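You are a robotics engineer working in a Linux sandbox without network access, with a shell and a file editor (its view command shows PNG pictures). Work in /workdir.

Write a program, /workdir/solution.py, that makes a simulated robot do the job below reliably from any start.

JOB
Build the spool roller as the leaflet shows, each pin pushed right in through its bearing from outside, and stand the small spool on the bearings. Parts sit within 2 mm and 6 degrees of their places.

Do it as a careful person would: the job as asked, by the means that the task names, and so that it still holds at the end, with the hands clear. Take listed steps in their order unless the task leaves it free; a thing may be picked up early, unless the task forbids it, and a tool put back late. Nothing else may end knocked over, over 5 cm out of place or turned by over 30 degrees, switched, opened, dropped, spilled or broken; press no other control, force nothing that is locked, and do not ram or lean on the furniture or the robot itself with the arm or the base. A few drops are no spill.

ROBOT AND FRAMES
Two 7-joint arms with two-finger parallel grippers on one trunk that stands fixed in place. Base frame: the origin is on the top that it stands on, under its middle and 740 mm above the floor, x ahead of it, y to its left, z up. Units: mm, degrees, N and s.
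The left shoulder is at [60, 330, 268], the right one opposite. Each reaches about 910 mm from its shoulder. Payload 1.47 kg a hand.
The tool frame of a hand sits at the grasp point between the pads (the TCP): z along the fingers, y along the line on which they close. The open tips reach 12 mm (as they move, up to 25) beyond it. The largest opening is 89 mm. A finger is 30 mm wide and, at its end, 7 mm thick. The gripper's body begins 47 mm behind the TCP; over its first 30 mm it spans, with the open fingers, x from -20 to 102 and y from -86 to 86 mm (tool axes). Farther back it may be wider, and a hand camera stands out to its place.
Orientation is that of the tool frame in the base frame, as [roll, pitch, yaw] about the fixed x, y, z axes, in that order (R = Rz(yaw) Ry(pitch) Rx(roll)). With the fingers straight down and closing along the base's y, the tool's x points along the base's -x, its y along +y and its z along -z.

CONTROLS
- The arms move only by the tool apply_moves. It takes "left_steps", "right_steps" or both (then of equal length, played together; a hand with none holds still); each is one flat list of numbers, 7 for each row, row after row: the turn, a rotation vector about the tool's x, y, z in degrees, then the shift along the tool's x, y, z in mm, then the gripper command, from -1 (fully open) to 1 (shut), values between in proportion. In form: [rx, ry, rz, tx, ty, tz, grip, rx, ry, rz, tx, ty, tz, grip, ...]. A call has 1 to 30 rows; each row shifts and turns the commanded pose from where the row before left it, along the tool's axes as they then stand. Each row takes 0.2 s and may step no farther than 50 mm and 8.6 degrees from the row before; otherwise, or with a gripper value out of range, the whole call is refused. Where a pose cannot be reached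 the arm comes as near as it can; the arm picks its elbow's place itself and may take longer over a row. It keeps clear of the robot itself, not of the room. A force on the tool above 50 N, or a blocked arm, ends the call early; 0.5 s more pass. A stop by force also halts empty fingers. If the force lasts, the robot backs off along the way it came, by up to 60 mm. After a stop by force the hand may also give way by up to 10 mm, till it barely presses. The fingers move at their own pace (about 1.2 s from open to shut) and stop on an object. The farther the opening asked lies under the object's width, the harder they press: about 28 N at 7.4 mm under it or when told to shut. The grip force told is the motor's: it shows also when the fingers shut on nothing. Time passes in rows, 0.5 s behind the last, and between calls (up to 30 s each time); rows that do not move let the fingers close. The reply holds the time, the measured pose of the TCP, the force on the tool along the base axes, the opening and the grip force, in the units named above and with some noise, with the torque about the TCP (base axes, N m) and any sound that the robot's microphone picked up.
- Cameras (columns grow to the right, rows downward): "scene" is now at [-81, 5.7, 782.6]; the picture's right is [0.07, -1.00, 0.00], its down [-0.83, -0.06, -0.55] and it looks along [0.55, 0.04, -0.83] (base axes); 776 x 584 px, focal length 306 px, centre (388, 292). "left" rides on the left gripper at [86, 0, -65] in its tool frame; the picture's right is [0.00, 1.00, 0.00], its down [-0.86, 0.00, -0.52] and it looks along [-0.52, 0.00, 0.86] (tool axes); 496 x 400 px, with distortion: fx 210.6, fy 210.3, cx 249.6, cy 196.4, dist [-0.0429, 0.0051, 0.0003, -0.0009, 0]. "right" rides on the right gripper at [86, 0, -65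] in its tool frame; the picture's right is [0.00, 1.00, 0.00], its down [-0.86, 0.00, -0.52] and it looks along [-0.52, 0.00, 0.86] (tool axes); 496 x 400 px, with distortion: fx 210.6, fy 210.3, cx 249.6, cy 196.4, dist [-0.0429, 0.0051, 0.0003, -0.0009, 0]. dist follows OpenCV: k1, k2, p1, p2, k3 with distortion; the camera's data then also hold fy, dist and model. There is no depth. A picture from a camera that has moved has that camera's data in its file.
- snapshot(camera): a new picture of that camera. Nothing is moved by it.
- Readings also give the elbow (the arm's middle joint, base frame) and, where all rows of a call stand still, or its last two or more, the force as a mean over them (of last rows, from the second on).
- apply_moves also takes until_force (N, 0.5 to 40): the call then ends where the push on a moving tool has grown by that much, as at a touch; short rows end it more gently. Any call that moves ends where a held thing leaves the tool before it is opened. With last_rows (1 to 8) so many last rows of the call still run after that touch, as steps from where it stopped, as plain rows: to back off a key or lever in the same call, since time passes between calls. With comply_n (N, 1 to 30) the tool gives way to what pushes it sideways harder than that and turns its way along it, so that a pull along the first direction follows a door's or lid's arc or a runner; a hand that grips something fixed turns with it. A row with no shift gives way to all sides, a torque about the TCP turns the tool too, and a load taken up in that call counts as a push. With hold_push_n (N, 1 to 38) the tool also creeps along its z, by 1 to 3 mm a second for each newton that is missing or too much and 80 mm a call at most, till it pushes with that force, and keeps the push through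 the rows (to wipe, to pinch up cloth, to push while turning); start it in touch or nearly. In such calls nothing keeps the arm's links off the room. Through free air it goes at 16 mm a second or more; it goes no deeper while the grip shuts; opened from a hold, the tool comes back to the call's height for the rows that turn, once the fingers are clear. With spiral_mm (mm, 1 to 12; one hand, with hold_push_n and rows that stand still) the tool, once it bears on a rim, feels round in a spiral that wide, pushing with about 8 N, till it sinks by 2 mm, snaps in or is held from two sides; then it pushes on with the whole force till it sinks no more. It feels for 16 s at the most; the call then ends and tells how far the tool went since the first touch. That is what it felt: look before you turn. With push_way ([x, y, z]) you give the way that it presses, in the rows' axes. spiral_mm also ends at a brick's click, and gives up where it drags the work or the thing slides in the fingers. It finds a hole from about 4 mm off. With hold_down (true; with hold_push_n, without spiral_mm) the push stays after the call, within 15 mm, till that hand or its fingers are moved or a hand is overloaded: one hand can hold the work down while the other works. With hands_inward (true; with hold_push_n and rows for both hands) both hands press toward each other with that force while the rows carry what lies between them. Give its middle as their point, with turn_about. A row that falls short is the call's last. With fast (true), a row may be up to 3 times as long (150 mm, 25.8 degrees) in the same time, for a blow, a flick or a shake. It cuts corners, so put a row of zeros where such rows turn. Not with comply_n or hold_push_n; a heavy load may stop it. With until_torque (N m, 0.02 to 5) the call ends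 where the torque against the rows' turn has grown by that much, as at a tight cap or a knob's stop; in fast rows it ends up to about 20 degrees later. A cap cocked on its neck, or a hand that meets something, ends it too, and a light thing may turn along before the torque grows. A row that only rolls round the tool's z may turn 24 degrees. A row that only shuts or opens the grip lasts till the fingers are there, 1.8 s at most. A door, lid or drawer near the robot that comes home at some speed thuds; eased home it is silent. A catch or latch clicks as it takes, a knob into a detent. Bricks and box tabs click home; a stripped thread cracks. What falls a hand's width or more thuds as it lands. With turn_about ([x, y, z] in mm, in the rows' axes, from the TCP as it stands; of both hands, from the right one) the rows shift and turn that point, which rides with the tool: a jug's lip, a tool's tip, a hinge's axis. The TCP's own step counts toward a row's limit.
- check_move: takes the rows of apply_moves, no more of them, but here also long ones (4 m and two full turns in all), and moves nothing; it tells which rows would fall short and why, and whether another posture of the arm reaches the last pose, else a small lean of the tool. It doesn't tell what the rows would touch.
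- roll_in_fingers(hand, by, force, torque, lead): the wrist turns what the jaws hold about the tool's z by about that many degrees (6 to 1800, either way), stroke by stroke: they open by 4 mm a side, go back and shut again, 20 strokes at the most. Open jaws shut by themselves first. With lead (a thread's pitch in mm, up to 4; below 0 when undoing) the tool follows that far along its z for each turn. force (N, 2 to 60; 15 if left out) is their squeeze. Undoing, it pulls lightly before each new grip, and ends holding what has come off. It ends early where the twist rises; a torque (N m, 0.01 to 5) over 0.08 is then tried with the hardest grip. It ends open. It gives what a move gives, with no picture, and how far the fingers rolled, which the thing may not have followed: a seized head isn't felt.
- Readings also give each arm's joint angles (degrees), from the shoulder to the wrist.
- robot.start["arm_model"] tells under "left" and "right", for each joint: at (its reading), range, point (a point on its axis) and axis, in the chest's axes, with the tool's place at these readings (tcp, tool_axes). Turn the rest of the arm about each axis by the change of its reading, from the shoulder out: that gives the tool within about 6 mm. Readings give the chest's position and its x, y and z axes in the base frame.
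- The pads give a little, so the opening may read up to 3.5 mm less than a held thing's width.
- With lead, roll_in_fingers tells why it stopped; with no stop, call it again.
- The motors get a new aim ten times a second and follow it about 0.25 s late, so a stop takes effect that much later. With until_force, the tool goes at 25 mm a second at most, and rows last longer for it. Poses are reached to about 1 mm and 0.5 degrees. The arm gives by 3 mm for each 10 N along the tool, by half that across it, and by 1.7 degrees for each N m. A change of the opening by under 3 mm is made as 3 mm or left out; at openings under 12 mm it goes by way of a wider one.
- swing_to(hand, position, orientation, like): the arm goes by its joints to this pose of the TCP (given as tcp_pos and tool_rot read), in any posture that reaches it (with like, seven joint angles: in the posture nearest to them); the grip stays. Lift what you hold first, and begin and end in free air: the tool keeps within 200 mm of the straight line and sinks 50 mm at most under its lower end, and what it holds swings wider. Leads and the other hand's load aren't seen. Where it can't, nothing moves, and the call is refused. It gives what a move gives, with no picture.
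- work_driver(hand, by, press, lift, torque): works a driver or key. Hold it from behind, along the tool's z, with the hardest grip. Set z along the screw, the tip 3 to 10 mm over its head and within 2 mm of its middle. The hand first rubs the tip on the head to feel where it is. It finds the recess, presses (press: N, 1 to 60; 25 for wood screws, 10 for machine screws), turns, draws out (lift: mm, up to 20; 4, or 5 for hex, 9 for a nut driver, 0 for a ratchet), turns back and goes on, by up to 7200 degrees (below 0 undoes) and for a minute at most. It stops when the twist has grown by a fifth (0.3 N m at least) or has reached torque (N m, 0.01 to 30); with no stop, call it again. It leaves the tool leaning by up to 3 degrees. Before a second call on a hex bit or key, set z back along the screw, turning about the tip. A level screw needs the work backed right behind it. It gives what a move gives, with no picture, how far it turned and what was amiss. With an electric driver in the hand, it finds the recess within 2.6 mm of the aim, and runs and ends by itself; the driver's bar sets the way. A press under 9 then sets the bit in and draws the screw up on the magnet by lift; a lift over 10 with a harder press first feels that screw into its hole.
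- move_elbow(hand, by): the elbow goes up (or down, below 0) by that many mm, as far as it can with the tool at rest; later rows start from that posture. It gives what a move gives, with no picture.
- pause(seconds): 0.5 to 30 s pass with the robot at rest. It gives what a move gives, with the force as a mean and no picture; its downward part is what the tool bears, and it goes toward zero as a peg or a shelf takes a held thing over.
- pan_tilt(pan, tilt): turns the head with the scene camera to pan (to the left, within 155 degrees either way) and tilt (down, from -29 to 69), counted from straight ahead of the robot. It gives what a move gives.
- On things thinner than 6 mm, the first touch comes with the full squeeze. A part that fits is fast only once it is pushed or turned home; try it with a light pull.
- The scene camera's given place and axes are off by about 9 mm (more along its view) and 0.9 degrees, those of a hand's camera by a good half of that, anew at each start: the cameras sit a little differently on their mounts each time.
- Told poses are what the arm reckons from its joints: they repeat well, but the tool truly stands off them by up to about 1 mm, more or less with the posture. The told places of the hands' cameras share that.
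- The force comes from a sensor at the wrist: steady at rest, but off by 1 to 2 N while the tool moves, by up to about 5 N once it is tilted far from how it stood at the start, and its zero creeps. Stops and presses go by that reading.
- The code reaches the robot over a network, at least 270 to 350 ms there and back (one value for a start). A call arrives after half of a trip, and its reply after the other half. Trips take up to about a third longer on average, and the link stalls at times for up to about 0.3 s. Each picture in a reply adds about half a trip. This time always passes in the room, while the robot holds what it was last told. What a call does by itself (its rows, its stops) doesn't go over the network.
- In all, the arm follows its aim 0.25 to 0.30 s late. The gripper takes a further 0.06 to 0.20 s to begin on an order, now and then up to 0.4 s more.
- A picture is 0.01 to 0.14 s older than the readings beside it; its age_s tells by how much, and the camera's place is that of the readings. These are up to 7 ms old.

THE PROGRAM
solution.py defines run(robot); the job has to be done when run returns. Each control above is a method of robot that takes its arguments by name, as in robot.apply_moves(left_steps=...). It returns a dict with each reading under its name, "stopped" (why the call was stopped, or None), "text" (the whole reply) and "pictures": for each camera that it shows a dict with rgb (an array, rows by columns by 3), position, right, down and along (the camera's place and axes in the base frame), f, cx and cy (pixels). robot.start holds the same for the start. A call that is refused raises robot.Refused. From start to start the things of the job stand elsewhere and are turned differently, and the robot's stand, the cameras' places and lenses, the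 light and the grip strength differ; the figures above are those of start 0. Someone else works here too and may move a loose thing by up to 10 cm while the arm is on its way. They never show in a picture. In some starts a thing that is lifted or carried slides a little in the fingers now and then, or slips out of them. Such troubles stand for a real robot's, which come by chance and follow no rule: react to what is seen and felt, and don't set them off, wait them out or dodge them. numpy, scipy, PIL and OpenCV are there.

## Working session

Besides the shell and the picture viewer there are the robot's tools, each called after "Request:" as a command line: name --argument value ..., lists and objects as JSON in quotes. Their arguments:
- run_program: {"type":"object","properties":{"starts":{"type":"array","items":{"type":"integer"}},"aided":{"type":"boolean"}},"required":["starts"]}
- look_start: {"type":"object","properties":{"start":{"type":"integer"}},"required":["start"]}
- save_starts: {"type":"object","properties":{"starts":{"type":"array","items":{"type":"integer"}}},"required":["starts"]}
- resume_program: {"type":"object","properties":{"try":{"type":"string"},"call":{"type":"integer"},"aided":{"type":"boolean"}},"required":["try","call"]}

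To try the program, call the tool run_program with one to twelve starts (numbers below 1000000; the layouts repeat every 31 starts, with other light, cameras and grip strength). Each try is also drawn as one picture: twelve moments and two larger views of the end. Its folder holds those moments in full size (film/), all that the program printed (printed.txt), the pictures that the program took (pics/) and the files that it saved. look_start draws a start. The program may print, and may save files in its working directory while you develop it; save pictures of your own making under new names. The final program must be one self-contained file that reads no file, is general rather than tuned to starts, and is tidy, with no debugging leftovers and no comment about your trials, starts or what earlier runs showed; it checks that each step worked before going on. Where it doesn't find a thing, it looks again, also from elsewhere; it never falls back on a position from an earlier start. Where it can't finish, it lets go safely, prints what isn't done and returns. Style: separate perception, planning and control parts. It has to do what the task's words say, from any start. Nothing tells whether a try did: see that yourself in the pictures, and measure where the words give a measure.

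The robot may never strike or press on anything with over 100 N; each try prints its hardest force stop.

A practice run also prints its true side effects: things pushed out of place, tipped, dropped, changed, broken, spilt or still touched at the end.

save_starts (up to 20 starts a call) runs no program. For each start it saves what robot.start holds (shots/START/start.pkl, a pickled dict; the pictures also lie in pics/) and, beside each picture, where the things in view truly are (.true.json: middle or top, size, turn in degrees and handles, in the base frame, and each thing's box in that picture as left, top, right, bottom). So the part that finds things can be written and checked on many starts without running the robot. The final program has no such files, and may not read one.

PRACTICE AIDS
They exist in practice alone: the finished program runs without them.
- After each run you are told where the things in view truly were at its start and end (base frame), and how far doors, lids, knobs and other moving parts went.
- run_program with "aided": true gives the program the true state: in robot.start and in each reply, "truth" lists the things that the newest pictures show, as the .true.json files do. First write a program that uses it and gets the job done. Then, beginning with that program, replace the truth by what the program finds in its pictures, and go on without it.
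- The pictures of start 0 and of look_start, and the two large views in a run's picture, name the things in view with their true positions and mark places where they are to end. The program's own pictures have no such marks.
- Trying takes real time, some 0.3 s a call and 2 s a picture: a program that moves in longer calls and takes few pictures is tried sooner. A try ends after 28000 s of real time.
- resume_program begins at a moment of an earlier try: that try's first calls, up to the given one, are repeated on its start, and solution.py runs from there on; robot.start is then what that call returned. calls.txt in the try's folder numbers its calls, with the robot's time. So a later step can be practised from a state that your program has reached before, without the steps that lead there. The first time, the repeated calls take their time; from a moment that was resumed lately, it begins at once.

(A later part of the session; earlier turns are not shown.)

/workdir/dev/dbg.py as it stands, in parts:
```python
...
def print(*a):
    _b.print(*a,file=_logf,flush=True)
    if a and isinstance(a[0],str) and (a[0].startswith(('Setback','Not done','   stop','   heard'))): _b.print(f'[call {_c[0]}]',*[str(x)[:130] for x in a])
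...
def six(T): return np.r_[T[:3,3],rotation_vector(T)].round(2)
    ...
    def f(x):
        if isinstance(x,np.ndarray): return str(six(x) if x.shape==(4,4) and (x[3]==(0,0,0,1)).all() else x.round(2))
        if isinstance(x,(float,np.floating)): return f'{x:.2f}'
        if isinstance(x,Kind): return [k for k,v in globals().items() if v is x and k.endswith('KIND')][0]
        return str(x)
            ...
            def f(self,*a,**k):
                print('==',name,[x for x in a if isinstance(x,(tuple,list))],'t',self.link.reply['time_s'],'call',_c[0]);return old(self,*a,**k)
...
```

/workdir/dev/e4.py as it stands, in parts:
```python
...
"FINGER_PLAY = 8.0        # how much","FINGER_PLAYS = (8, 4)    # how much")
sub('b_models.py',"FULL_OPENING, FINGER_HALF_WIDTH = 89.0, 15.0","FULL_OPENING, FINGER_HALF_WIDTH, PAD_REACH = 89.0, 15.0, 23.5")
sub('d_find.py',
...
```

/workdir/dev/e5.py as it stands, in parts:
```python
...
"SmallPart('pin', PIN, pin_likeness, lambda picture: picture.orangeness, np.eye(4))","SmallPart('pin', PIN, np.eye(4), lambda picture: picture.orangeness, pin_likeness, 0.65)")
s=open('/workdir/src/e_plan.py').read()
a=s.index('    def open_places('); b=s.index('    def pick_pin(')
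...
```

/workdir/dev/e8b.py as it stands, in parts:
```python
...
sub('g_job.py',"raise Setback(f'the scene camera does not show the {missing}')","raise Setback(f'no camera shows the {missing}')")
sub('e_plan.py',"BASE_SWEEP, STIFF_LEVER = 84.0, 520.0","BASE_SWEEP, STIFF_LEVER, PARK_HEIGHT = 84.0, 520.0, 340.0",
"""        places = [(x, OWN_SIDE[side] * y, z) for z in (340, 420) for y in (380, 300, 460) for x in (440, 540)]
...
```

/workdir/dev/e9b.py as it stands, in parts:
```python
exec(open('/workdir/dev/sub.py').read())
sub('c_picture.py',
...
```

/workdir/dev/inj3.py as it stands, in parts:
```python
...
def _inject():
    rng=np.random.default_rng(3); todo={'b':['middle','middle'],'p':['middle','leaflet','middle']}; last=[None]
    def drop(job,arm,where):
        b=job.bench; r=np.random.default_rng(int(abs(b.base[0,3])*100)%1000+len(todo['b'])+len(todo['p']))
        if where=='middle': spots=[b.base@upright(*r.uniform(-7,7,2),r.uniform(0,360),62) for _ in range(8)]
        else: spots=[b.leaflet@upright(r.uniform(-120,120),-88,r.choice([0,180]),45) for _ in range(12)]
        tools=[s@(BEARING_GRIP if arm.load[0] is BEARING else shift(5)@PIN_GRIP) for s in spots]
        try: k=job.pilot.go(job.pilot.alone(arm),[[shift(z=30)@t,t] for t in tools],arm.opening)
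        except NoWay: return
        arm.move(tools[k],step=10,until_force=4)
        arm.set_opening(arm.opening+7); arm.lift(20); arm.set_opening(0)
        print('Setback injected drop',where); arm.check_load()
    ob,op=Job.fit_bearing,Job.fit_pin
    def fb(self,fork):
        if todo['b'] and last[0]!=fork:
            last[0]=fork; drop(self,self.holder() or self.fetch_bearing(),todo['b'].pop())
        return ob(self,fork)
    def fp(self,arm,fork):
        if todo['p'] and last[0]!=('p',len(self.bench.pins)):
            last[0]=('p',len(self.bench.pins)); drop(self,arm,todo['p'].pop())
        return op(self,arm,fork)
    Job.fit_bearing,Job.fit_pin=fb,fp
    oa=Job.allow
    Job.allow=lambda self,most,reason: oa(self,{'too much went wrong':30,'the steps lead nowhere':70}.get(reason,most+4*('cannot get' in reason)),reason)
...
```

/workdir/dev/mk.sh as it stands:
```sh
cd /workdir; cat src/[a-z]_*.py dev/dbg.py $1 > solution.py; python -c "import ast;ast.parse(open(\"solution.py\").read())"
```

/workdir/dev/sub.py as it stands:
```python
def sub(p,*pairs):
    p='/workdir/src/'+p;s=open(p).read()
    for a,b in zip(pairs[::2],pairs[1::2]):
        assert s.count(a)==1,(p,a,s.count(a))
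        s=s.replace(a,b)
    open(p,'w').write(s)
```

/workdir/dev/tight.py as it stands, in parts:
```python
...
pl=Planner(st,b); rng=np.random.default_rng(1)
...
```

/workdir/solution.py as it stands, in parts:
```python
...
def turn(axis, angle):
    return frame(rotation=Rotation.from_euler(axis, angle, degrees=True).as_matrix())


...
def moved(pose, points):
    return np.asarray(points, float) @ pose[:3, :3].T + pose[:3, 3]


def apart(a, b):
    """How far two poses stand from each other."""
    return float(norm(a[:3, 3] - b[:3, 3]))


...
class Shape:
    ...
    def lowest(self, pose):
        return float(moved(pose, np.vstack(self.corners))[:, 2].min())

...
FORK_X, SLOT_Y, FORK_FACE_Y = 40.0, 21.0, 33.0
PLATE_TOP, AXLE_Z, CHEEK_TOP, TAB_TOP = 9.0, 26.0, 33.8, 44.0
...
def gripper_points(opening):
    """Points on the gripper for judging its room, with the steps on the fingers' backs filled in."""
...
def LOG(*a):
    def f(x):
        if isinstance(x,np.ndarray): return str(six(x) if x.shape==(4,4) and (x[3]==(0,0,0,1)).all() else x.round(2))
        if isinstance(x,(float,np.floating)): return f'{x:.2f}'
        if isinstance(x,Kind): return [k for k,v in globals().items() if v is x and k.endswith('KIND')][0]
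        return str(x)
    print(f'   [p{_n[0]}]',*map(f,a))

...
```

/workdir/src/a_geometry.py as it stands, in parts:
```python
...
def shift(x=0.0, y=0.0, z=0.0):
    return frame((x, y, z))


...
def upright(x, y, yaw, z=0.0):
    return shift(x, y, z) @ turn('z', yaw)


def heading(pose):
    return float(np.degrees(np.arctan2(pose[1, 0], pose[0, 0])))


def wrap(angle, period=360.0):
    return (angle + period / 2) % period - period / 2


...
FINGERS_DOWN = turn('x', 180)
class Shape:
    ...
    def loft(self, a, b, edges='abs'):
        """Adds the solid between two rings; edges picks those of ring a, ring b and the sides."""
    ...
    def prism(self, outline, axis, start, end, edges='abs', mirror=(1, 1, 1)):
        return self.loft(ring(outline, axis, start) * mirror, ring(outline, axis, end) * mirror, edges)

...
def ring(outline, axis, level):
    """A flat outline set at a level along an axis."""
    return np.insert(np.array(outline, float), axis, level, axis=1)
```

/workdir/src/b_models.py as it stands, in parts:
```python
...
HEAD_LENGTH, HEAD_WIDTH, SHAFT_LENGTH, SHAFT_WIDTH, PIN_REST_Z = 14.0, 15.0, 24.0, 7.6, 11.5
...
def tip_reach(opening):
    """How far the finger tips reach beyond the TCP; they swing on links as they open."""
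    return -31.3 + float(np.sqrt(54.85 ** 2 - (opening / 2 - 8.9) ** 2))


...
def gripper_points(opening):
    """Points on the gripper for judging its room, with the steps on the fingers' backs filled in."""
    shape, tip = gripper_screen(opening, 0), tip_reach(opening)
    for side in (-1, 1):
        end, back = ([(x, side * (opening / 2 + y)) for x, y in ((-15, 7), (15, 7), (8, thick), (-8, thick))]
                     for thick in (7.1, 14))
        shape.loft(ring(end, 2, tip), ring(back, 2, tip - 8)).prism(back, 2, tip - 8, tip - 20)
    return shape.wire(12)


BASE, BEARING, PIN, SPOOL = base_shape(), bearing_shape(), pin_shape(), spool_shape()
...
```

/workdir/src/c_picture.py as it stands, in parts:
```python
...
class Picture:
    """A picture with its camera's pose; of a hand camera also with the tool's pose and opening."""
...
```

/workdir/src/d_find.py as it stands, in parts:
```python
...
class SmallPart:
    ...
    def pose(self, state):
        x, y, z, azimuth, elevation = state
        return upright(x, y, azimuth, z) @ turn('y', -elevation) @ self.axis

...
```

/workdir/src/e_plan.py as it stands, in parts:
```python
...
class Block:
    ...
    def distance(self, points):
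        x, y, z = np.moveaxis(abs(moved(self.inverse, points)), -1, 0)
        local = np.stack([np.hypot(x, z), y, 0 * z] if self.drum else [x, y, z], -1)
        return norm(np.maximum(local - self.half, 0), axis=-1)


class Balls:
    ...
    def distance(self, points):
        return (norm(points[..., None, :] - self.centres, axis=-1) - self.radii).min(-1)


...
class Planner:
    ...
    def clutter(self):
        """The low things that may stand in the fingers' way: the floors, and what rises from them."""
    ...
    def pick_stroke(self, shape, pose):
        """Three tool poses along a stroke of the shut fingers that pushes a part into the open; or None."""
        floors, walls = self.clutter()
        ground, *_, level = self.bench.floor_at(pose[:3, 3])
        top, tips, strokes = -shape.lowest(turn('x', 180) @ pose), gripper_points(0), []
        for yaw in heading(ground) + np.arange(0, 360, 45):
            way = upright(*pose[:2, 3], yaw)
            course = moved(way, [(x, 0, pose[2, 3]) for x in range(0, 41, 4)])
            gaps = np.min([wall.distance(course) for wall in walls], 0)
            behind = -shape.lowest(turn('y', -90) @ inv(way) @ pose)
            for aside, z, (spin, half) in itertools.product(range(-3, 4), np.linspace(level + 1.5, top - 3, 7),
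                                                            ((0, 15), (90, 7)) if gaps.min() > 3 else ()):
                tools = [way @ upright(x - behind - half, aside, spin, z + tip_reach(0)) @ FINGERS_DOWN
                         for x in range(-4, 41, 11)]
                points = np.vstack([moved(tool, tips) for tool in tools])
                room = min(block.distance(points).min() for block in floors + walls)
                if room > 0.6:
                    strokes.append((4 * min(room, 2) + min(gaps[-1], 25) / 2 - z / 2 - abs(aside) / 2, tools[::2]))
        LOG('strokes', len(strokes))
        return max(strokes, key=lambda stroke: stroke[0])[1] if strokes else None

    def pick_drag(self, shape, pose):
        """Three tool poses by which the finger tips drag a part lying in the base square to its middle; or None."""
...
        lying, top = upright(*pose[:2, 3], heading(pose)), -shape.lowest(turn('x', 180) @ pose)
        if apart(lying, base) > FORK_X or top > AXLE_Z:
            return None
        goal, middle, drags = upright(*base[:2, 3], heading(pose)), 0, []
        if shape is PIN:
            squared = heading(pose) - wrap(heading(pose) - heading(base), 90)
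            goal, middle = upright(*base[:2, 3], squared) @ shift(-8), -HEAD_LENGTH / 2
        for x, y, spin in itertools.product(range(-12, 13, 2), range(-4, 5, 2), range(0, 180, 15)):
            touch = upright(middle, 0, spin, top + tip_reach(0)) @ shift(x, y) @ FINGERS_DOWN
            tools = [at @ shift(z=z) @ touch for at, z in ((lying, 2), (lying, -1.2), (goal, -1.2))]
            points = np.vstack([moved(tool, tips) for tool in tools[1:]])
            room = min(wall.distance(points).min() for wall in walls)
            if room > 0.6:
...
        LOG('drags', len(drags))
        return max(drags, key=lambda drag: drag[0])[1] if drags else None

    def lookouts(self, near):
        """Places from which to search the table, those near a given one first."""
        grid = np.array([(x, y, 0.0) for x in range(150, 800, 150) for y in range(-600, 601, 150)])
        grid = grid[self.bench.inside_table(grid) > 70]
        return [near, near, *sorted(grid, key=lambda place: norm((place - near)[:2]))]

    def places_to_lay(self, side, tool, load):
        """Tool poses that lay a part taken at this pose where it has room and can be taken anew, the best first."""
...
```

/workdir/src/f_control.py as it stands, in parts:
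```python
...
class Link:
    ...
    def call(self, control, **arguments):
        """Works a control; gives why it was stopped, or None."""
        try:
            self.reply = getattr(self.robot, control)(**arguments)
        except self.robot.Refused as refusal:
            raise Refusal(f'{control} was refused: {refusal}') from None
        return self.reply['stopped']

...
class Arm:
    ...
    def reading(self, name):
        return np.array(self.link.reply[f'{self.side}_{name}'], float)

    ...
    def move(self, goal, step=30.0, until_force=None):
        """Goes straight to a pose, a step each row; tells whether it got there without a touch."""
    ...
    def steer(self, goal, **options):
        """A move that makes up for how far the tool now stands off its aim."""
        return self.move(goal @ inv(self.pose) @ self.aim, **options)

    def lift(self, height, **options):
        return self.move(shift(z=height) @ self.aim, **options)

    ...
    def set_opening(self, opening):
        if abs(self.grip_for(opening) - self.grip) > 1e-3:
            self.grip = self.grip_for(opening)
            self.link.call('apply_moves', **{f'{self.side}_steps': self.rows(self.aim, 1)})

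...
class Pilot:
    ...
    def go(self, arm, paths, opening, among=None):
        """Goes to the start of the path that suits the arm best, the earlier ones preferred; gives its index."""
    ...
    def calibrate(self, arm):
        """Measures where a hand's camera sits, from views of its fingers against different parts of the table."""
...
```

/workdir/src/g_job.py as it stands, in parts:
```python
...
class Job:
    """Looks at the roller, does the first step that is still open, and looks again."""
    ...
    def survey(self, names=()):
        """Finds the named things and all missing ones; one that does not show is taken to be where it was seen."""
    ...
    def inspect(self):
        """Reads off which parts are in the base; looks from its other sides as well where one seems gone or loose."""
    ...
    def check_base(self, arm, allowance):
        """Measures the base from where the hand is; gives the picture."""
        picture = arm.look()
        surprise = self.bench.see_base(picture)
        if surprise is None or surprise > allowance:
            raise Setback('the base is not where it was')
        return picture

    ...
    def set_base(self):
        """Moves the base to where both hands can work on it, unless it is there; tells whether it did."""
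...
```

Request:
run_program --starts '[3,13,26,9]' --aided true

```text
start 3: the program ran to its end; ended at 1819 s after 928 calls; force stops 0; side effects: none; picture: runs/058_start3/film.png
truly, at the start (base frame, mm): roller base middle [446.0, 80.0, 22.0], turned 87.0 degrees; skate bearing middle [398.0, -295.0, 21.0], turned 88.0 degrees; axle pin middle [493.0, -298.0, 11.0], turned 88.0 degrees; skate bearing middle [400.0, -239.0, 21.0], turned 88.0 degrees; axle pin middle [495.0, -243.0, 11.0], turned 88.0 degrees; skate bearing middle [403.0, -183.0, 21.0], turned 88.0 degrees; axle pin middle [488.0, -186.0, 11.0], turned 88.0 degrees; skate bearing middle [405.0, -127.0, 21.0], turned 88.0 degrees; axle pin middle [490.0, -130.0, 11.0], turned 88.0 degrees; small spool middle [483.0, 303.0, 76.0], turned 120.0 degrees; leaflet middle [217.0, 31.0, 133.0], turned 91.0 degrees; small spool tray middle [483.0, 303.0, 8.0], turned 120.0 degrees; roller parts tray middle [451.0, -213.0, 9.0], turned 88.0 degrees
truly, at the end (base frame, mm): roller base middle [446.0, 26.0, 22.0], turned 14.0 degrees; skate bearing middle [479.0, 56.0, 26.0], turned -166.0 degrees; axle pin middle [414.0, -11.0, 26.0], turned 14.0 degrees; skate bearing middle [490.0, 16.0, 25.0], turned -166.0 degrees; axle pin middle [491.0, 8.0, 26.0], turned -166.0 degrees; skate bearing middle [402.0, 37.0, 26.0], turned -166.0 degrees; axle pin middle [400.0, 45.0, 26.0], turned -166.0 degrees; skate bearing middle [412.0, -3.0, 26.0], turned -166.0 degrees; axle pin middle [478.0, 63.0, 26.0], turned -166.0 degrees; small spool middle [446.0, 26.0, 96.0], turned 14.0 degrees; small spool tray middle [482.0, 304.0, 8.0], turned 120.0 degrees; roller parts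 tray middle [451.0, -212.0, 9.0], turned 88.0 degrees
[call 61] Setback injected drop middle
[call 61] Setback: the right hand has lost what it held.
[call 105] Setback: the fingers had no room at the bearing.
[call 236] Setback injected drop middle
[call 236] Setback: the right hand has lost what it held.
[call 317] Setback: the fingers met something on their way to the bearing.
[call 457] Setback injected drop middle
[call 457] Setback: the right hand has lost what it held.
[call 500] Setback: the fingers had no room at the pin.
[call 688] Setback injected drop middle
[call 688] Setback: the left hand has lost what it held.
[call 732] Setback: the fingers had no room at the pin.

start 13: the program ran to its end; ended at 1821 s after 922 calls; force stops 0; side effects: none; picture: runs/058_start13/film.png
truly, at the start (base frame, mm): roller base middle [518.0, -43.0, 22.0], turned 69.0 degrees; skate bearing middle [404.0, -386.0, 21.0], turned 77.0 degrees; axle pin middle [496.0, -407.0, 11.0], turned 77.0 degrees; skate bearing middle [416.0, -331.0, 21.0], turned 77.0 degrees; axle pin middle [509.0, -352.0, 11.0], turned 77.0 degrees; skate bearing middle [428.0, -277.0, 21.0], turned 77.0 degrees; axle pin middle [511.0, -295.0, 11.0], turned 77.0 degrees; skate bearing middle [440.0, -222.0, 21.0], turned 77.0 degrees; axle pin middle [523.0, -241.0, 11.0], turned 77.0 degrees; small spool middle [451.0, 266.0, 76.0], turned 119.0 degrees; leaflet middle [202.0, -45.0, 133.0], turned 94.0 degrees; roller parts tray middle [471.0, -315.0, 9.0], turned 77.0 degrees; small spool tray middle [451.0, 266.0, 8.0], turned 119.0 degrees
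truly, at the end (base frame, mm): roller base middle [518.0, -43.0, 22.0], turned 0.0 degrees; skate bearing middle [558.0, -21.0, 25.0], turned -180.0 degrees; axle pin middle [540.0, -51.0, 16.0], turned -40.0 degrees; skate bearing middle [558.0, -63.0, 25.0], turned -180.0 degrees; axle pin middle [508.0, -352.0, 11.0], turned 77.0 degrees; skate bearing middle [478.0, -22.0, 25.0], turned 0.0 degrees; axle pin middle [511.0, -295.0, 11.0], turned 77.0 degrees; skate bearing middle [478.0, -64.0, 25.0], turned 0.0 degrees; axle pin middle [523.0, -241.0, 11.0], turned 77.0 degrees; small spool middle [451.0, 266.0, 76.0], turned 119.0 degrees; roller parts tray middle [471.0, -315.0, 9.0], turned 77.0 degrees; small spool tray middle [451.0, 266.0, 8.0], turned 119.0 degrees; leaflet middle [202.0, -45.0, 133.0], turned 94.0 degrees
[call 62] Setback injected drop middle
[call 62] Setback: the right hand has lost what it held.
[call 106] Setback: the fingers had no room at the bearing.
[call 225] Setback injected drop middle
[call 225] Setback: the right hand has lost what it held.
[call 383] Setback: the fingers had no room at the bearing.
[call 543] Setback injected drop middle
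[call 543] Setback: the right hand has lost what it held.
[call 586] Setback: the fingers had no room at the pin.
[call 627] Setback: the fingers had no room at the pin.
[call 669] Setback: the fingers had no room at the pin.
[call 712] Setback: the fingers had no room at the pin.
[call 755] Setback: the fingers had no room at the pin.
[call 798] Setback: the fingers had no room at the pin.
[call 839] Setback: the fingers had no room at the pin.
[call 882] Setback: the fingers had no room at the pin.
[call 917] Not done: a pin lies where the fingers cannot get at it. 0 bearings, 4 pins and the spool are not in place.

start 26: the program ran to its end; ended at 2039 s after 968 calls; force stops 0; side effects: none; picture: runs/058_start26/film.png
truly, at the start (base frame, mm): roller base middle [515.0, 77.0, 22.0], turned 101.0 degrees; skate bearing middle [419.0, -306.0, 21.0], turned 94.0 degrees; axle pin middle [514.0, -300.0, 11.0], turned 94.0 degrees; skate bearing middle [415.0, -250.0, 21.0], turned 94.0 degrees; axle pin middle [510.0, -244.0, 11.0], turned 94.0 degrees; skate bearing middle [411.0, -194.0, 21.0], turned 94.0 degrees; axle pin middle [496.0, -189.0, 11.0], turned 94.0 degrees; skate bearing middle [408.0, -139.0, 21.0], turned 94.0 degrees; axle pin middle [492.0, -133.0, 11.0], turned 94.0 degrees; small spool middle [457.0, 369.0, 76.0], turned 64.0 degrees; leaflet middle [209.0, 75.0, 133.0], turned 88.0 degrees; roller parts tray middle [463.0, -219.0, 9.0], turned 94.0 degrees; small spool tray middle [457.0, 369.0, 8.0], turned 64.0 degrees
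truly, at the end (base frame, mm): roller base middle [513.0, 44.0, 22.0], turned -177.0 degrees; axle pin middle [475.0, 13.0, 26.0], turned -177.0 degrees; skate bearing middle [554.0, 26.0, 25.0], turned -176.0 degrees; axle pin middle [555.0, 18.0, 26.0], turned -177.0 degrees; skate bearing middle [472.0, 62.0, 25.0], turned 3.0 degrees; axle pin middle [536.0, 35.0, 16.0], turned 163.0 degrees; skate bearing middle [475.0, 21.0, 26.0], turned 4.0 degrees; axle pin middle [492.0, -133.0, 11.0], turned 94.0 degrees; small spool middle [457.0, 369.0, 76.0], turned 64.0 degrees; small spool tray middle [457.0, 369.0, 8.0], turned 64.0 degrees; roller parts tray middle [463.0, -219.0, 9.0], turned 94.0 degrees
[call 59] Setback injected drop middle
[call 59] Setback: the right hand has lost what it held.
[call 103] Setback: the fingers had no room at the bearing.
[call 222] Setback injected drop middle
[call 222] Setback: the right hand has lost what it held.
[call 266] Setback: the fingers had no room at the bearing.
[call 443] Setback injected drop middle
[call 443] Setback: the right hand has lost what it held.
[call 486] Setback: the fingers had no room at the pin.
[call 681] Setback injected drop middle
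[call 681] Setback: the left hand has lost what it held.
[call 717] Setback: the fingers had no room at the pin.
[call 752] Setback: the fingers had no room at the pin.
[call 787] Setback: the fingers had no room at the pin.
[call 822] Setback: the fingers had no room at the pin.
[call 857] Setback: the fingers had no room at the pin.
[call 892] Setback: the fingers had no room at the pin.
[call 927] Setback: the fingers had no room at the pin.
[call 962] Not done: a pin lies where the fingers cannot get at it. 0 bearings, 2 pins and the spool are not in place.

start 9: the program ran to its end; ended at 1730 s after 900 calls; force stops 0; side effects: none; picture: runs/058_start9/film.png
truly, at the start (base frame, mm): roller base middle [411.0, 70.0, 22.0], turned 68.0 degrees; skate bearing middle [144.0, -151.0, 21.0], turned 38.0 degrees; axle pin middle [203.0, -226.0, 11.0], turned 38.0 degrees; skate bearing middle [188.0, -117.0, 21.0], turned 38.0 degrees; axle pin middle [247.0, -192.0, 11.0], turned 38.0 degrees; skate bearing middle [232.0, -82.0, 21.0], turned 38.0 degrees; axle pin middle [284.0, -149.0, 11.0], turned 38.0 degrees; skate bearing middle [276.0, -48.0, 21.0], turned 38.0 degrees; axle pin middle [329.0, -115.0, 11.0], turned 38.0 degrees; small spool middle [661.0, 231.0, 76.0], turned 35.0 degrees; leaflet middle [274.0, 238.0, 133.0], turned 78.0 degrees; roller parts tray middle [241.0, -139.0, 9.0], turned 38.0 degrees; small spool tray middle [661.0, 231.0, 8.0], turned 35.0 degrees
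truly, at the end (base frame, mm): roller base middle [471.0, 52.0, 22.0], turned 3.0 degrees; skate bearing middle [509.0, 75.0, 26.0], turned -176.0 degrees; axle pin middle [429.0, 78.0, 26.0], turned -177.0 degrees; skate bearing middle [512.0, 33.0, 25.0], turned -177.0 degrees; axle pin middle [509.0, 82.0, 26.0], turned 3.0 degrees; skate bearing middle [429.0, 70.0, 25.0], turned 3.0 degrees; axle pin middle [432.0, 21.0, 26.0], turned 3.0 degrees; skate bearing middle [432.0, 29.0, 25.0], turned -177.0 degrees; axle pin middle [512.0, 26.0, 26.0], turned 3.0 degrees; small spool middle [470.0, 51.0, 96.0], turned 3.0 degrees; leaflet middle [274.0, 238.0, 133.0], turned 78.0 degrees; small spool tray middle [659.0, 231.0, 8.0], turned 35.0 degrees
[call 59] Setback injected drop middle
[call 59] Setback: the right hand has lost what it held.
[call 153] Setback injected drop middle
[call 153] Setback: the right hand has lost what it held.
[call 197] Setback: the fingers had no room at the bearing.
[call 383] Setback injected drop middle
[call 383] Setback: the right hand has lost what it held.
[call 426] Setback: the fingers had no room at the pin.
[call 507]    stop 507 stopped in row 6 (right hand): the held thing left the tool; the commanded pose is now the measured one
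[call 507] Setback: the right hand did not get there: stopped in row 6 (right hand): the held thing left the tool; the commanded pose is now 
[call 661] Setback injected drop middle
[call 661] Setback: the left hand has lost what it held.
[call 705] Setback: the fingers had no room at the pin.
```

```bash
cd /workdir && ls runs/058_start13 | head -8; grep -n -E "^(drags|strokes|holds|middle|end|Setback)" runs/058_start13/log.txt | tail -42 | cut -c1-200; echo; grep -n -E "^(drags|strokes|holds|middle|end|Setback)" runs/058_start26/log.txt | tail -30 | cut -c1-200; cat dev/dbg.py | head -50
```

```text
calls.txt
film
film.png
log.txt
p001.pkl
p002.pkl
p003.pkl
p004.pkl
70:Setback injected drop middle
71:Setback: the right hand has lost what it held.
163:Setback: the fingers had no room at the bearing.
307:Setback injected drop middle
308:Setback: the right hand has lost what it held.
540:Setback: the fingers had no room at the bearing.
751:Setback injected drop middle
752:Setback: the right hand has lost what it held.
854:Setback: the fingers had no room at the pin.
954:Setback: the fingers had no room at the pin.
1057:Setback: the fingers had no room at the pin.
1159:Setback: the fingers had no room at the pin.
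1261:Setback: the fingers had no room at the pin.
1363:Setback: the fingers had no room at the pin.
1464:Setback: the fingers had no room at the pin.
1567:Setback: the fingers had no room at the pin.

67:Setback injected drop middle
68:Setback: the right hand has lost what it held.
157:Setback: the fingers had no room at the bearing.
298:Setback injected drop middle
299:Setback: the right hand has lost what it held.
395:Setback: the fingers had no room at the bearing.
610:Setback injected drop middle
611:Setback: the right hand has lost what it held.
713:Setback: the fingers had no room at the pin.
949:Setback injected drop middle
950:Setback: the left hand has lost what it held.
1052:Setback: the fingers had no room at the pin.
1152:Setback: the fingers had no room at the pin.
1252:Setback: the fingers had no room at the pin.
1352:Setback: the fingers had no room at the pin.
1452:Setback: the fingers had no room at the pin.
1552:Setback: the fingers had no room at the pin.
1652:Setback: the fingers had no room at the pin.
import pickle as _pk,sys,linecache
np.set_printoptions(precision=2,suppress=True,linewidth=170)
_n=[0]
import builtins as _b
_logf=open('log.txt','w')
def print(*a):
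    _b.print(*a,file=_logf,flush=True)
    if a and isinstance(a[0],str) and (a[0].startswith(('Setback','Not done','   stop','   heard'))): _b.print(f'[call {_c[0]}]',*[str(x)[:130] for x in a])
def _wrap_look():
    old=Picture.__init__
    def init(self,data,tool=None,opening=None,mount=None,load=None):
        old(self,data,tool,opening,mount,load)
        _n[0]+=1; self.n=_n[0]
        if mount is CAMERA_MOUNT and sys._getframe(1).f_lineno and 'camera_mount' in linecache.getline(sys._getframe(1).f_code.co_filename,sys._getframe(1).f_lineno): _n[0]-=1; return
        if SAVE: _pk.dump(dict(data=data,tool=tool,opening=opening,mount=mount,load=None if load is None else ([k for k in ('PIN','SPOOL','BEARING') if globals()[k] is load[0]][0],load[1])),open(f'p{_n[0]:03d}.pkl','wb'))
    Picture.__init__=init
SAVE=True
_wrap_look()
def six(T): return np.r_[T[:3,3],rotation_vector(T)].round(2)
_TR=[None]
def truths(reply):
    T={}
    for t in reply.get('truth',[]): T.setdefault(t['name'],[]).append(t)
    return T

def LOG(*a):
    def f(x):
        if isinstance(x,np.ndarray): return str(six(x) if x.shape==(4,4) and (x[3]==(0,0,0,1)).all() else x.round(2))
        if isinstance(x,(float,np.floating)): return f'{x:.2f}'
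        if isinstance(x,Kind): return [k for k,v in globals().items() if v is x and k.endswith('KIND')][0]
        return str(x)
    print(f'   [p{_n[0]}]',*map(f,a))

def _trace():
    for name in ('inspect','move_base','fetch_bearing','fit_bearing','fetch_pin','fit_pin','press_again','fetch_spool','stand_spool','survey','recover','fetch_stray','put_down','find_stray'):
        def make(name,old):
            def f(self,*a,**k):
                print('==',name,[x for x in a if isinstance(x,(tuple,list))],'t',self.link.reply['time_s'],'call',_c[0]);return old(self,*a,**k)
            return f
        if hasattr(Job,name): setattr(Job,name,make(name,getattr(Job,name)))
    oc,os_=Link.call,Link.snapshot
    def call(self,*a,**k):
        try: r=oc(self,*a,**k)
        except Refusal as e: print('   refused',str(e)[:260]); raise
        _c[0]+=1
        if r and 'on the row' not in r: print('   stop',_c[0],r)
        for l in self.reply['text'].split('\n'):
            if 'sound' in l.lower() or 'heard' in l: print('   heard',_c[0],l[:150])
        return r
    def snap(self,c):
```

```bash
cd /workdir && grep -n -E "\] (drags|strokes|holds|middle|end) |^Setback" runs/058_start13/log.txt | tail -48 | cut -c1-200; echo; grep -n -E "\] (drags|strokes|holds|middle|end) |^Setback" runs/058_start26/log.txt | tail -36 | cut -c1-200; sed -n 825,856p runs/058_start13/log.txt | cut -c1-220
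```

```text
163:Setback: the fingers had no room at the bearing.
247:   [p30] holds 32 36.40 right [   0.    -21.2     0.    -15.7  -119.27 -119.27] 22.00 False 0.00 26.00
270:   [p35] holds 1316 64.47 right [ -0.    20.41  15.17 115.23 115.23 -22.4 ] 22.00 True 3 30.00
307:Setback injected drop middle
308:Setback: the right hand has lost what it held.
538:   [p77] holds 0
539:   [p77] strokes 0
540:Setback: the fingers had no room at the bearing.
646:   [p90] holds 4 30.12 right [  0.   0.  29. 180.   0.   0.] 7.00 True 2.50 11.00
751:Setback injected drop middle
752:Setback: the right hand has lost what it held.
848:   [p115] holds 0
849:   [p115] drags 5
852:   [p115] middle [ 0.38  0.38 -2.69 -0.    0.2   0.02] [-1.2 -1.3  4.5]
853:   [p115] end [ 0.1  -0.27  0.51  0.    0.1  -0.14] [1.  0.3 0. ]
854:Setback: the fingers had no room at the pin.
950:   [p124] holds 0
951:   [p124] drags 3
954:Setback: the fingers had no room at the pin.
1051:   [p133] holds 0
1052:   [p133] drags 2
1055:   [p133] middle [ 0.13 -0.12 -2.79 -0.2  -0.1   0.17] [-1.1 -1.5  5.3]
1056:   [p133] end [-0.58 -0.69  0.71  0.3   0.3  -0.14] [ 1.2 -0.1 -0.4]
1057:Setback: the fingers had no room at the pin.
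1153:   [p142] holds 0
1154:   [p142] drags 2
1157:   [p142] middle [ 0.29  0.33 -2.59  0.3  -0.1  -0.  ] [-0.3 -1.3  4.6]
1158:   [p142] end [-0.57 -0.46  0.31  0.3  -0.1  -0.13] [ 1.4 -0.5 -0.3]
1159:Setback: the fingers had no room at the pin.
1255:   [p151] holds 0
1256:   [p151] drags 2
1259:   [p151] middle [ 0.01  0.64 -2.79 -0.3  -0.1  -0.17] [ 1.  -1.2  2.7]
1260:   [p151] end [-0.01 -0.67 -0.49 -0.3  -0.3  -0.25] [ 0.9 -0.2 -0.1]
1261:Setback: the fingers had no room at the pin.
1357:   [p160] holds 0
1358:   [p160] drags 3
1361:   [p160] middle [ 0.45  0.82 -2.89  0.3  -0.1   0.02] [-1.2 -1.4  5.2]
1362:   [p160] end [-1.1   0.69 -0.39  0.2  -0.1   0.12] [ 1.4 -0.2 -0.1]
1363:Setback: the fingers had no room at the pin.
1460:   [p169] holds 0
1461:   [p169] drags 3
1464:Setback: the fingers had no room at the pin.
1561:   [p178] holds 0
1562:   [p178] drags 3
1565:   [p178] middle [ 0.47  0.94 -2.59 -0.3  -0.2   0.31] [ 0.3 -1.3  3.9]
1566:   [p178] end [ 0.15  0.01 -0.09 -0.2  -0.2   0.12] [ 1.1 -0.2 -1. ]
1567:Setback: the fingers had no room at the pin.
1664:   [p187] holds 0

711:   [p88] middle [-0.08 -0.35 -0.54  0.    0.    0.08] [-0.4 -0.4  1.4]
712:   [p88] end [-0.13 -1.   -0.34 -0.2   0.2  -0.19] [-1.1 -0.1  2.9]
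713:Setback: the fingers had no room at the pin.
809:   [p97] holds 24 45.84 right [ 17.   -0.   21.2 180.   -0.   -0. ] 7.60 False 1.17 15.60
829:   [p102] holds 248 72.00 right [-17.    0.   19.4   0.  180.    0. ] 15.00 True 0.00 23.00
949:Setback injected drop middle
950:Setback: the left hand has lost what it held.
1049:   [p122] holds 0
1050:   [p122] drags 0
1051:   [p122] strokes 0
1052:Setback: the fingers had no room at the pin.
1149:   [p131] holds 0
1150:   [p131] drags 0
1151:   [p131] strokes 0
1152:Setback: the fingers had no room at the pin.
1249:   [p140] holds 0
1250:   [p140] drags 0
1251:   [p140] strokes 0
1252:Setback: the fingers had no room at the pin.
1349:   [p149] holds 0
1350:   [p149] drags 0
1351:   [p149] strokes 0
1352:Setback: the fingers had no room at the pin.
1449:   [p158] holds 0
1450:   [p158] drags 0
1451:   [p158] strokes 0
1452:Setback: the fingers had no room at the pin.
1549:   [p167] holds 0
1550:   [p167] drags 0
1551:   [p167] strokes 0
1552:Setback: the fingers had no room at the pin.
1649:   [p176] holds 0
1650:   [p176] drags 0
1651:   [p176] strokes 0
1652:Setback: the fingers had no room at the pin.
1749:   [p185] holds 0
   [p110] route right [ 481.13 -317.52  200.    178.85  -20.28   -0.  ] [  1.71  -7.26  -0.01 129.73  -0.01  57.53  14.62] [0 0] room 30.00
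   [p111] TRAY_KIND 0.95 0.98 [ 470.83 -314.68   -0.03    0.11   -0.02   77.07]
   [p111] pocket 0.58
   [p111] pocket 0.58
   [p111] pocket 0.62
   [p111] pocket 0.64
   [p111] racked pin 0.84 0.73 [-0.04  0.11  0.    0.    0.   -0.03]
   [p111] racked pin 0.85 0.85 [ 0.12  0.16  0.    0.    0.   -0.35]
   [p111] racked pin 0.86 0.90 [-0.09 -0.26  0.    0.    0.    0.11]
   [p111] racked pin 0.00 0.06 [ 1.71 -0.95  0.    0.    0.   -5.35]
== fetch_stray [['left', 'right']] t 1054.2 call 560
== find_stray [] t 1054.2 call 560
   [p111] go 30.00 0
   [p111] route right [495.  -49.6 150.  180.    0.    0. ] [ 32.78  13.84   0.01 112.97  -0.01  53.19  32.78] [0 0] room 30.00
   [p112] suspects [[  0.93 530.96 -57.54  13.  ]]
   [p112] go 30.00 0
   [p112] route right [550.96 -57.54  85.   180.     0.     0.  ] [ 29.01  27.1    0.01 105.2   -0.01  47.71  29.01] [ 0 40] room 30.00
   [p113] go 30.00 0
   [p113] route right [520.96 -40.22  85.    90.   155.88   0.  ] [ 32.13  24.25   0.02 109.68  -0.02  46.07 -87.86] [40 40] room 30.00
   [p114] go 30.00 0
   [p114] route right [ 520.96  -74.86   85.     90.   -155.88   -0.  ] [ 28.94  21.37   0.01 114.13  -0.01  44.5  148.94] [40 40] room 30.00
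   [p115] stray 0.69 0.80 [535.73 -53.62  17.37  46.32   0.92]
      measured [535.7 -53.6  16.4  46.3   0. ] truth [([539.0, -49.0, 16.0], -43.0, 90)]
   [p115] holds 0
   [p115] drags 5
   [p115] go 30.00 0
   [p115] route right [529.85 -46.08  98.61 141.53 111.22   0.  ] [ 31.12  23.69   0.02 107.99  -0.02  48.33 -45.2 ] [40  0] room 29.61
   [p115] middle [ 0.38  0.38 -2.69 -0.    0.2   0.02] [-1.2 -1.3  4.5]
   [p115] end [ 0.1  -0.27  0.51  0.    0.1  -0.14] [1.  0.3 0. ]
Setback: the fingers had no room at the pin.
== recover [] t 1108.3 call 586
== inspect [] t 1111.1 call 587
```

```bash
cd /workdir && cat > dev/probe.py <<'EOF'

# practice only: feels the outline of the shut fingers on a fork's outer top edge
def _probe(self):
    self.bench.survey(Picture(self.link.reply['pictures']['scene']), ['leaflet'])
    self.bench.unsure.add('leaflet'); self.survey()
    arm=self.arms['right']; self.pilot.calibrate(arm); self.inspect(); self.set_base(); self.inspect()
    b=self.bench
    for spin,ds in ((0,(6,9,11,13,15,17)),(30,(12,14.5,16,17.5,19,21)),(55,(15,17,18.5,20,22))):
        for k,d in enumerate(ds):
            def at(z): return b.base@upright(40,-32.9-d,spin,z+tip_reach(0))@FINGERS_DOWN
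            try:
                if k==0:
                    self.pilot.go(arm,[[at(70),at(12)]],arm.opening); arm.set_opening(0)
                arm.move(at(50)); self.check_base(arm,30); before=b.base
                arm.steer(at(38),step=5); arm.steer(at(36),step=2)
                free=arm.steer(at(12),step=1.5,until_force=2.5)
                self.link.call('pause',seconds=0.5)
                tip=inv(before)@arm.pose@shift(z=tip_reach(0)); f=before[:3,:3].T@arm.reading('ft_force')
                arm.move(at(50)); self.check_base(arm,30)
                print('Setback probe',spin,d,'free' if free else 'stop',f'gap {-32.9-tip[1,3]:.1f} edge above tip {33.8-tip[2,3]:.1f}',f.round(1),'base moved',six(inv(before)@b.base)[[0,1,5]])
            except Setback as e: print('Setback',e)
    arm.lift(60)
Job.run=_probe
EOF
sh dev/mk.sh dev/probe.py
```

```text
(no output)
```

Request:
run_program --starts '[3]' --aided true

```text
start 3: the program ran to its end; ended at 333 s after 215 calls; force stops 0; side effects: none; picture: runs/059_start3/film.png
truly, at the start (base frame, mm): roller base middle [446.0, 80.0, 22.0], turned 87.0 degrees; skate bearing middle [398.0, -295.0, 21.0], turned 88.0 degrees; axle pin middle [493.0, -298.0, 11.0], turned 88.0 degrees; skate bearing middle [400.0, -239.0, 21.0], turned 88.0 degrees; axle pin middle [495.0, -243.0, 11.0], turned 88.0 degrees; skate bearing middle [403.0, -183.0, 21.0], turned 88.0 degrees; axle pin middle [488.0, -186.0, 11.0], turned 88.0 degrees; skate bearing middle [405.0, -127.0, 21.0], turned 88.0 degrees; axle pin middle [490.0, -130.0, 11.0], turned 88.0 degrees; small spool middle [483.0, 303.0, 76.0], turned 120.0 degrees; leaflet middle [217.0, 31.0, 133.0], turned 91.0 degrees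; small spool tray middle [483.0, 303.0, 8.0], turned 120.0 degrees; roller parts tray middle [451.0, -213.0, 9.0], turned 88.0 degrees
truly, at the end (base frame, mm): roller base middle [446.0, 30.0, 22.0], turned 15.0 degrees; skate bearing middle [398.0, -295.0, 21.0], turned 88.0 degrees; axle pin middle [493.0, -298.0, 11.0], turned 88.0 degrees; skate bearing middle [400.0, -239.0, 21.0], turned 88.0 degrees; axle pin middle [495.0, -243.0, 11.0], turned 88.0 degrees; skate bearing middle [403.0, -183.0, 21.0], turned 88.0 degrees; axle pin middle [488.0, -186.0, 11.0], turned 88.0 degrees; skate bearing middle [405.0, -127.0, 21.0], turned 88.0 degrees; axle pin middle [490.0, -130.0, 11.0], turned 88.0 degrees; small spool middle [483.0, 303.0, 76.0], turned 120.0 degrees; roller parts tray middle [451.0, -213.0, 9.0], turned 88.0 degrees; leaflet middle [217.0, 31.0, 133.0], turned 91.0 degrees; small spool tray middle [483.0, 303.0, 8.0], turned 120.0 degrees
[call 48] Setback probe 0 6 stop gap 6.5 edge above tip -0.9 [ 0.1  0.2 -0.3] base moved [-0.34  0.04  0.07]
[call 58] Setback probe 0 9 stop gap 8.8 edge above tip 5.7 [-0.1  0.   0.1] base moved [-0.13 -0.04  0.02]
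[call 68] Setback probe 0 11 stop gap 11.3 edge above tip 5.7 [0.  0.4 0.1] base moved [ 0.09 -0.19  0.05]
[call 78] Setback probe 0 13 stop gap 12.5 edge above tip 5.7 [-0.1  0.3  0.4] base moved [ 0.05  0.01 -0.08]
[call 88] Setback probe 0 15 free gap 14.6 edge above tip 20.7 [ 0.2  0.  -0.1] base moved [0.07 0.14 0.  ]
[call 98] Setback probe 0 17 free gap 17.0 edge above tip 21.2 [ 0.4  0.5 -0.2] base moved [-0.23  0.2   0.07]
[call 111] Setback probe 30 12 stop gap 12.1 edge above tip -1.5 [0.5 0.2 0. ] base moved [ 0.07 -0.    0.  ]
[call 121] Setback probe 30 14.5 stop gap 14.6 edge above tip 8.4 [ 0.6 -0.5  0.3] base moved [0.02 0.24 0.1 ]
[call 131] Setback probe 30 16 free gap 16.0 edge above tip 21.1 [0.3 0.  0. ] base moved [0.02 0.25 0.02]
[call 141] Setback probe 30 17.5 free gap 17.3 edge above tip 21.7 [ 0.4 -0.  -0.2] base moved [ 0.02 -0.09  0.03]
[call 151] Setback probe 30 19 free gap 19.1 edge above tip 21.0 [ 0.7  0.3 -0.1] base moved [ 0.14 -0.06 -0.04]
[call 161] Setback probe 30 21 free gap 20.4 edge above tip 21.6 [-0.1  0.   0.2] base moved [-0.04  0.11  0.  ]
[call 174] Setback probe 55 15 stop gap 14.9 edge above tip -1.6 [-0.1  0.4  0.4] base moved [ 0.06  0.11 -0.01]
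[call 184] Setback probe 55 17 free gap 17.0 edge above tip 21.0 [0.1 0.2 0.1] base moved [-0.15 -0.21  0.01]
[call 194] Setback probe 55 18.5 free gap 18.8 edge above tip 21.0 [0.4 0.2 0.2] base moved [-0.03  0.29  0.  ]
[call 204] Setback probe 55 20 free gap 20.4 edge above tip 21.8 [-0.2  0.3  0.1] base moved [-0.07 -0.2  -0.04]
[call 214] Setback probe 55 22 free gap 22.1 edge above tip 22.5 [0.2 0.3 0. ] base moved [ 0.28 -0.25 -0.02]
```

```bash
cd /workdir && cat > /tmp/e.py <<'EOF'
exec(open('/workdir/dev/sub.py').read())
sub('b_models.py','shape.loft(ring(end, 2, tip), ring(back, 2, tip - 8)).prism(back, 2, tip - 8, tip - 20)','shape.loft(ring(end, 2, tip), ring(back, 2, tip - 6)).prism(back, 2, tip - 6, tip - 20)')
sub('e_plan.py','''        goal, middle, drags = upright(*base[:2, 3], heading(pose)), 0, []
        if shape is PIN:
            squared = heading(pose) - wrap(heading(pose) - heading(base), 90)
            goal, middle = upright(*base[:2, 3], squared) @ shift(-8), -HEAD_LENGTH / 2
        for x, y, spin in itertools.product(range(-12, 13, 2), range(-4, 5, 2), range(0, 180, 15)):
            touch = upright(middle, 0, spin, top + tip_reach(0)) @ shift(x, y) @ FINGERS_DOWN
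            tools = [at @ shift(z=z) @ touch for at, z in ((lying, 2), (lying, -1.2), (goal, -1.2))]
''','''        goal, middle, drags = upright(*base[:2, 3], heading(pose)), 0, []
        if shape is PIN:    # its tip trails, and stays on the side of the base where it is
            x, y = (inv(base) @ pose @ shift(SHAFT_LENGTH))[:2, 3] + 12 * (inv(base) @ pose)[:2, 0]
            squared = heading(base) + 90 * np.round(np.degrees(np.arctan2(y, x)) / 90)
            goal, middle = upright(*base[:2, 3], squared) @ shift(-9), -HEAD_LENGTH / 2
        spins = heading(base) - heading(pose) + np.arange(0, 180, 15)
        for x, y, spin in itertools.product(range(-14, 15, 2), range(-4, 5, 2), spins):
            touch = upright(middle, 0, spin, top + tip_reach(0)) @ shift(x, y) @ FINGERS_DOWN
            tools = [at @ shift(z=z) @ touch for at, z in ((lying, 3.5), (lying, -1), (goal, -1))]
''','np.linspace(level + 1.5, top - 3, 7)','np.linspace(level + 2.2, top - 3, 7)')
EOF
python /tmp/e.py && sh dev/mk.sh && cat > /tmp/t.py <<'EOF'
exec(open('/workdir/dev/tight.py').read().split("if sys.argv[0].endswith('tight.py')")[0])
for x,y,h in ((17.7,-10.6,46.3),(24,-5.4,250),(23,-6,253)):
    P=b.base@upright(x,y,h,16.4); d=pl.pick_drag(PIN,P)
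    print(None if d is None else [(inv(b.base)@t)[:3,3].round(1).tolist()+[round(heading(inv(b.base)@t))] for t in d])
EOF
python /tmp/t.py & python dev/tight.py middle; wait
```

```text
[[10.0, -7.2, 50.1, 135], [10.0, -7.2, 45.6, 135], [-11.8, 7.9, 45.6, 89]]
None
None
middle pin dcdccddcdcddddcddddddddd 2.8s
middle bearing dddddccddddddddcdddddddd 6.0s
```

```bash
cd /workdir && cat > /tmp/e.py <<'EOF'
exec(open('/workdir/dev/sub.py').read())
s=open('/workdir/src/e_plan.py').read()
a=s.index("    def pick_drag("); z=s.index("    def lookouts(")
s=s[:a]+'''    def pick_drag(self, shape, pose):
        """Three tool poses by which the finger tips drag a part in the base toward its middle, square; or None."""
        base, walls, tips = self.bench.base, self.clutter()[1], gripper_points(0)
        lying, top = upright(*pose[:2, 3], heading(pose)), -shape.lowest(turn('x', 180) @ pose)
        if apart(lying, base) > FORK_X or top > AXLE_Z:
            return None
        goal, middle, drags = upright(*base[:2, 3], heading(pose)), 0, []
        if shape is PIN:    # the shaft trails, and keeps pointing to the same side of the base
            x, y = (inv(base) @ pose @ shift(1.5 * SHAFT_LENGTH))[:2, 3]
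            squared = heading(base) + 90 * np.round(np.degrees(np.arctan2(y, x)) / 90)
            goal, middle = upright(*base[:2, 3], squared) @ shift(-9), -HEAD_LENGTH / 2
        way, spins = inv(lying) @ goal, heading(base) - heading(pose) + np.arange(0, 180, 15)
        for share in 1, 0.4:
            end = lying @ upright(*share * way[:2, 3], share * heading(way))
            for x, y, spin in itertools.product(range(-14, 15, 2), range(-4, 5, 2), spins):
                touch = upright(middle, 0, spin, top + tip_reach(0)) @ shift(x, y) @ FINGERS_DOWN
                tools = [at @ shift(z=z) @ touch for at, z in ((lying, 3.5), (lying, -1), (end, -1))]
                points = np.vstack([moved(tool, tips) for tool in tools[1:]])
                room = min(wall.distance(points).min() for wall in walls)
                if room > 0.6:
                    drags.append((min(room, 2) - np.hypot(x / 2, y) / 4, tools))
            LOG('drags', share, len(drags))
            if drags:
                return max(drags, key=lambda drag: drag[0])[1]
        return None

'''+s[z:]
open('/workdir/src/e_plan.py','w').write(s)
EOF
python /tmp/e.py && sh dev/mk.sh && python /tmp/t.py && python dev/final.py && cp -r src bak/src_060 && cp solution.py bak/solution_060.py
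```

```text
[[10.0, -7.2, 50.1, 135], [10.0, -7.2, 45.6, 135], [-11.8, 7.9, 45.6, 89]]
[[11.8, 0.9, 50.1, 165], [11.8, 0.9, 45.6, 165], [1.5, 4.9, 45.6, 173]]
[[11.0, -1.0, 50.1, 15], [11.0, -1.0, 45.6, 15], [1.3, 3.5, 45.6, 22]]
2354 lines; []
```

```bash
cd /workdir && sed -i "s/'b':\['middle','middle'\],'p':\['middle','leaflet','middle'\]/'b':['middle'],'p':['middle','middle','middle']/" dev/inj3.py && sh dev/mk.sh dev/inj3.py && grep -c "'middle','middle','middle'" solution.py
```

```text
1
```

Request:
run_program --starts '[13,26]' --aided true

```text
start 13: the program ran to its end; ended at 1700 s after 901 calls; force stops 1, the hardest at 50 N; side effects: none; picture: runs/060_start13/film.png
truly, at the start (base frame, mm): roller base middle [518.0, -43.0, 22.0], turned 69.0 degrees; skate bearing middle [404.0, -386.0, 21.0], turned 77.0 degrees; axle pin middle [496.0, -407.0, 11.0], turned 77.0 degrees; skate bearing middle [416.0, -331.0, 21.0], turned 77.0 degrees; axle pin middle [509.0, -352.0, 11.0], turned 77.0 degrees; skate bearing middle [428.0, -277.0, 21.0], turned 77.0 degrees; axle pin middle [511.0, -295.0, 11.0], turned 77.0 degrees; skate bearing middle [440.0, -222.0, 21.0], turned 77.0 degrees; axle pin middle [523.0, -241.0, 11.0], turned 77.0 degrees; small spool middle [451.0, 266.0, 76.0], turned 119.0 degrees; leaflet middle [202.0, -45.0, 133.0], turned 94.0 degrees; roller parts tray middle [471.0, -315.0, 9.0], turned 77.0 degrees; small spool tray middle [451.0, 266.0, 8.0], turned 119.0 degrees
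truly, at the end (base frame, mm): roller base middle [517.0, -65.0, 22.0], turned -177.0 degrees; skate bearing middle [478.0, -88.0, 26.0], turned 3.0 degrees; axle pin middle [556.0, -34.0, 26.0], turned 3.0 degrees; axle pin middle [476.0, -37.0, 26.0], turned 3.0 degrees; skate bearing middle [558.0, -83.0, 26.0], turned -177.0 degrees; axle pin middle [479.0, -96.0, 26.0], turned 3.0 degrees; skate bearing middle [556.0, -42.0, 25.0], turned -177.0 degrees; axle pin middle [559.0, -91.0, 26.0], turned 3.0 degrees; small spool middle [517.0, -64.0, 96.0], turned 2.0 degrees; small spool tray middle [450.0, 267.0, 8.0], turned 119.0 degrees; roller parts tray middle [471.0, -315.0, 9.0], turned 77.0 degrees
[call 63] Setback injected drop middle
[call 63] Setback: the right hand has lost what it held.
[call 107] Setback: the fingers had no room at the bearing.
[call 315] Setback injected drop middle
[call 315] Setback: the right hand has lost what it held.
[call 358] Setback: the fingers had no room at the pin.
[call 495] Setback injected drop middle
[call 495] Setback: the right hand has lost what it held.
[call 655] Setback injected drop middle
[call 655] Setback: the right hand has lost what it held.
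[call 698] Setback: the fingers had no room at the pin.
[call 815]    stop 815 stopped in row 3 (right hand): the force on the tool passed its limit at 50 N (the readings are from after the stop); the commande

start 26: the program ran to its end; ended at 1709 s after 840 calls; force stops 0; side effects: none; picture: runs/060_start26/film.png
truly, at the start (base frame, mm): roller base middle [515.0, 77.0, 22.0], turned 101.0 degrees; skate bearing middle [419.0, -306.0, 21.0], turned 94.0 degrees; axle pin middle [514.0, -300.0, 11.0], turned 94.0 degrees; skate bearing middle [415.0, -250.0, 21.0], turned 94.0 degrees; axle pin middle [510.0, -244.0, 11.0], turned 94.0 degrees; skate bearing middle [411.0, -194.0, 21.0], turned 94.0 degrees; axle pin middle [496.0, -189.0, 11.0], turned 94.0 degrees; skate bearing middle [408.0, -139.0, 21.0], turned 94.0 degrees; axle pin middle [492.0, -133.0, 11.0], turned 94.0 degrees; small spool middle [457.0, 369.0, 76.0], turned 64.0 degrees; leaflet middle [209.0, 75.0, 133.0], turned 88.0 degrees; roller parts tray middle [463.0, -219.0, 9.0], turned 94.0 degrees; small spool tray middle [457.0, 369.0, 8.0], turned 64.0 degrees
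truly, at the end (base frame, mm): roller base middle [511.0, 59.0, 22.0], turned -179.0 degrees; skate bearing middle [550.0, 81.0, 26.0], turned -178.0 degrees; axle pin middle [471.0, 30.0, 26.0], turned 1.0 degrees; skate bearing middle [551.0, 39.0, 26.0], turned -179.0 degrees; axle pin middle [552.0, 32.0, 26.0], turned -179.0 degrees; skate bearing middle [471.0, 80.0, 25.0], turned 0.0 degrees; axle pin middle [470.0, 87.0, 26.0], turned 1.0 degrees; skate bearing middle [471.0, 38.0, 26.0], turned -179.0 degrees; axle pin middle [551.0, 88.0, 26.0], turned -179.0 degrees; small spool middle [511.0, 59.0, 96.0], turned 1.0 degrees; small spool tray middle [457.0, 369.0, 8.0], turned 64.0 degrees; roller parts tray middle [463.0, -219.0, 9.0], turned 94.0 degrees
[call 59] Setback injected drop middle
[call 59] Setback: the right hand has lost what it held.
[call 265] Setback injected drop middle
[call 265] Setback: the right hand has lost what it held.
[call 308] Setback: the fingers had no room at the pin.
[call 452] Setback injected drop middle
[call 452] Setback: the right hand has lost what it held.
[call 495] Setback: the fingers had no room at the pin.
[call 635] Setback injected drop middle
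[call 635] Setback: the left hand has lost what it held.
```

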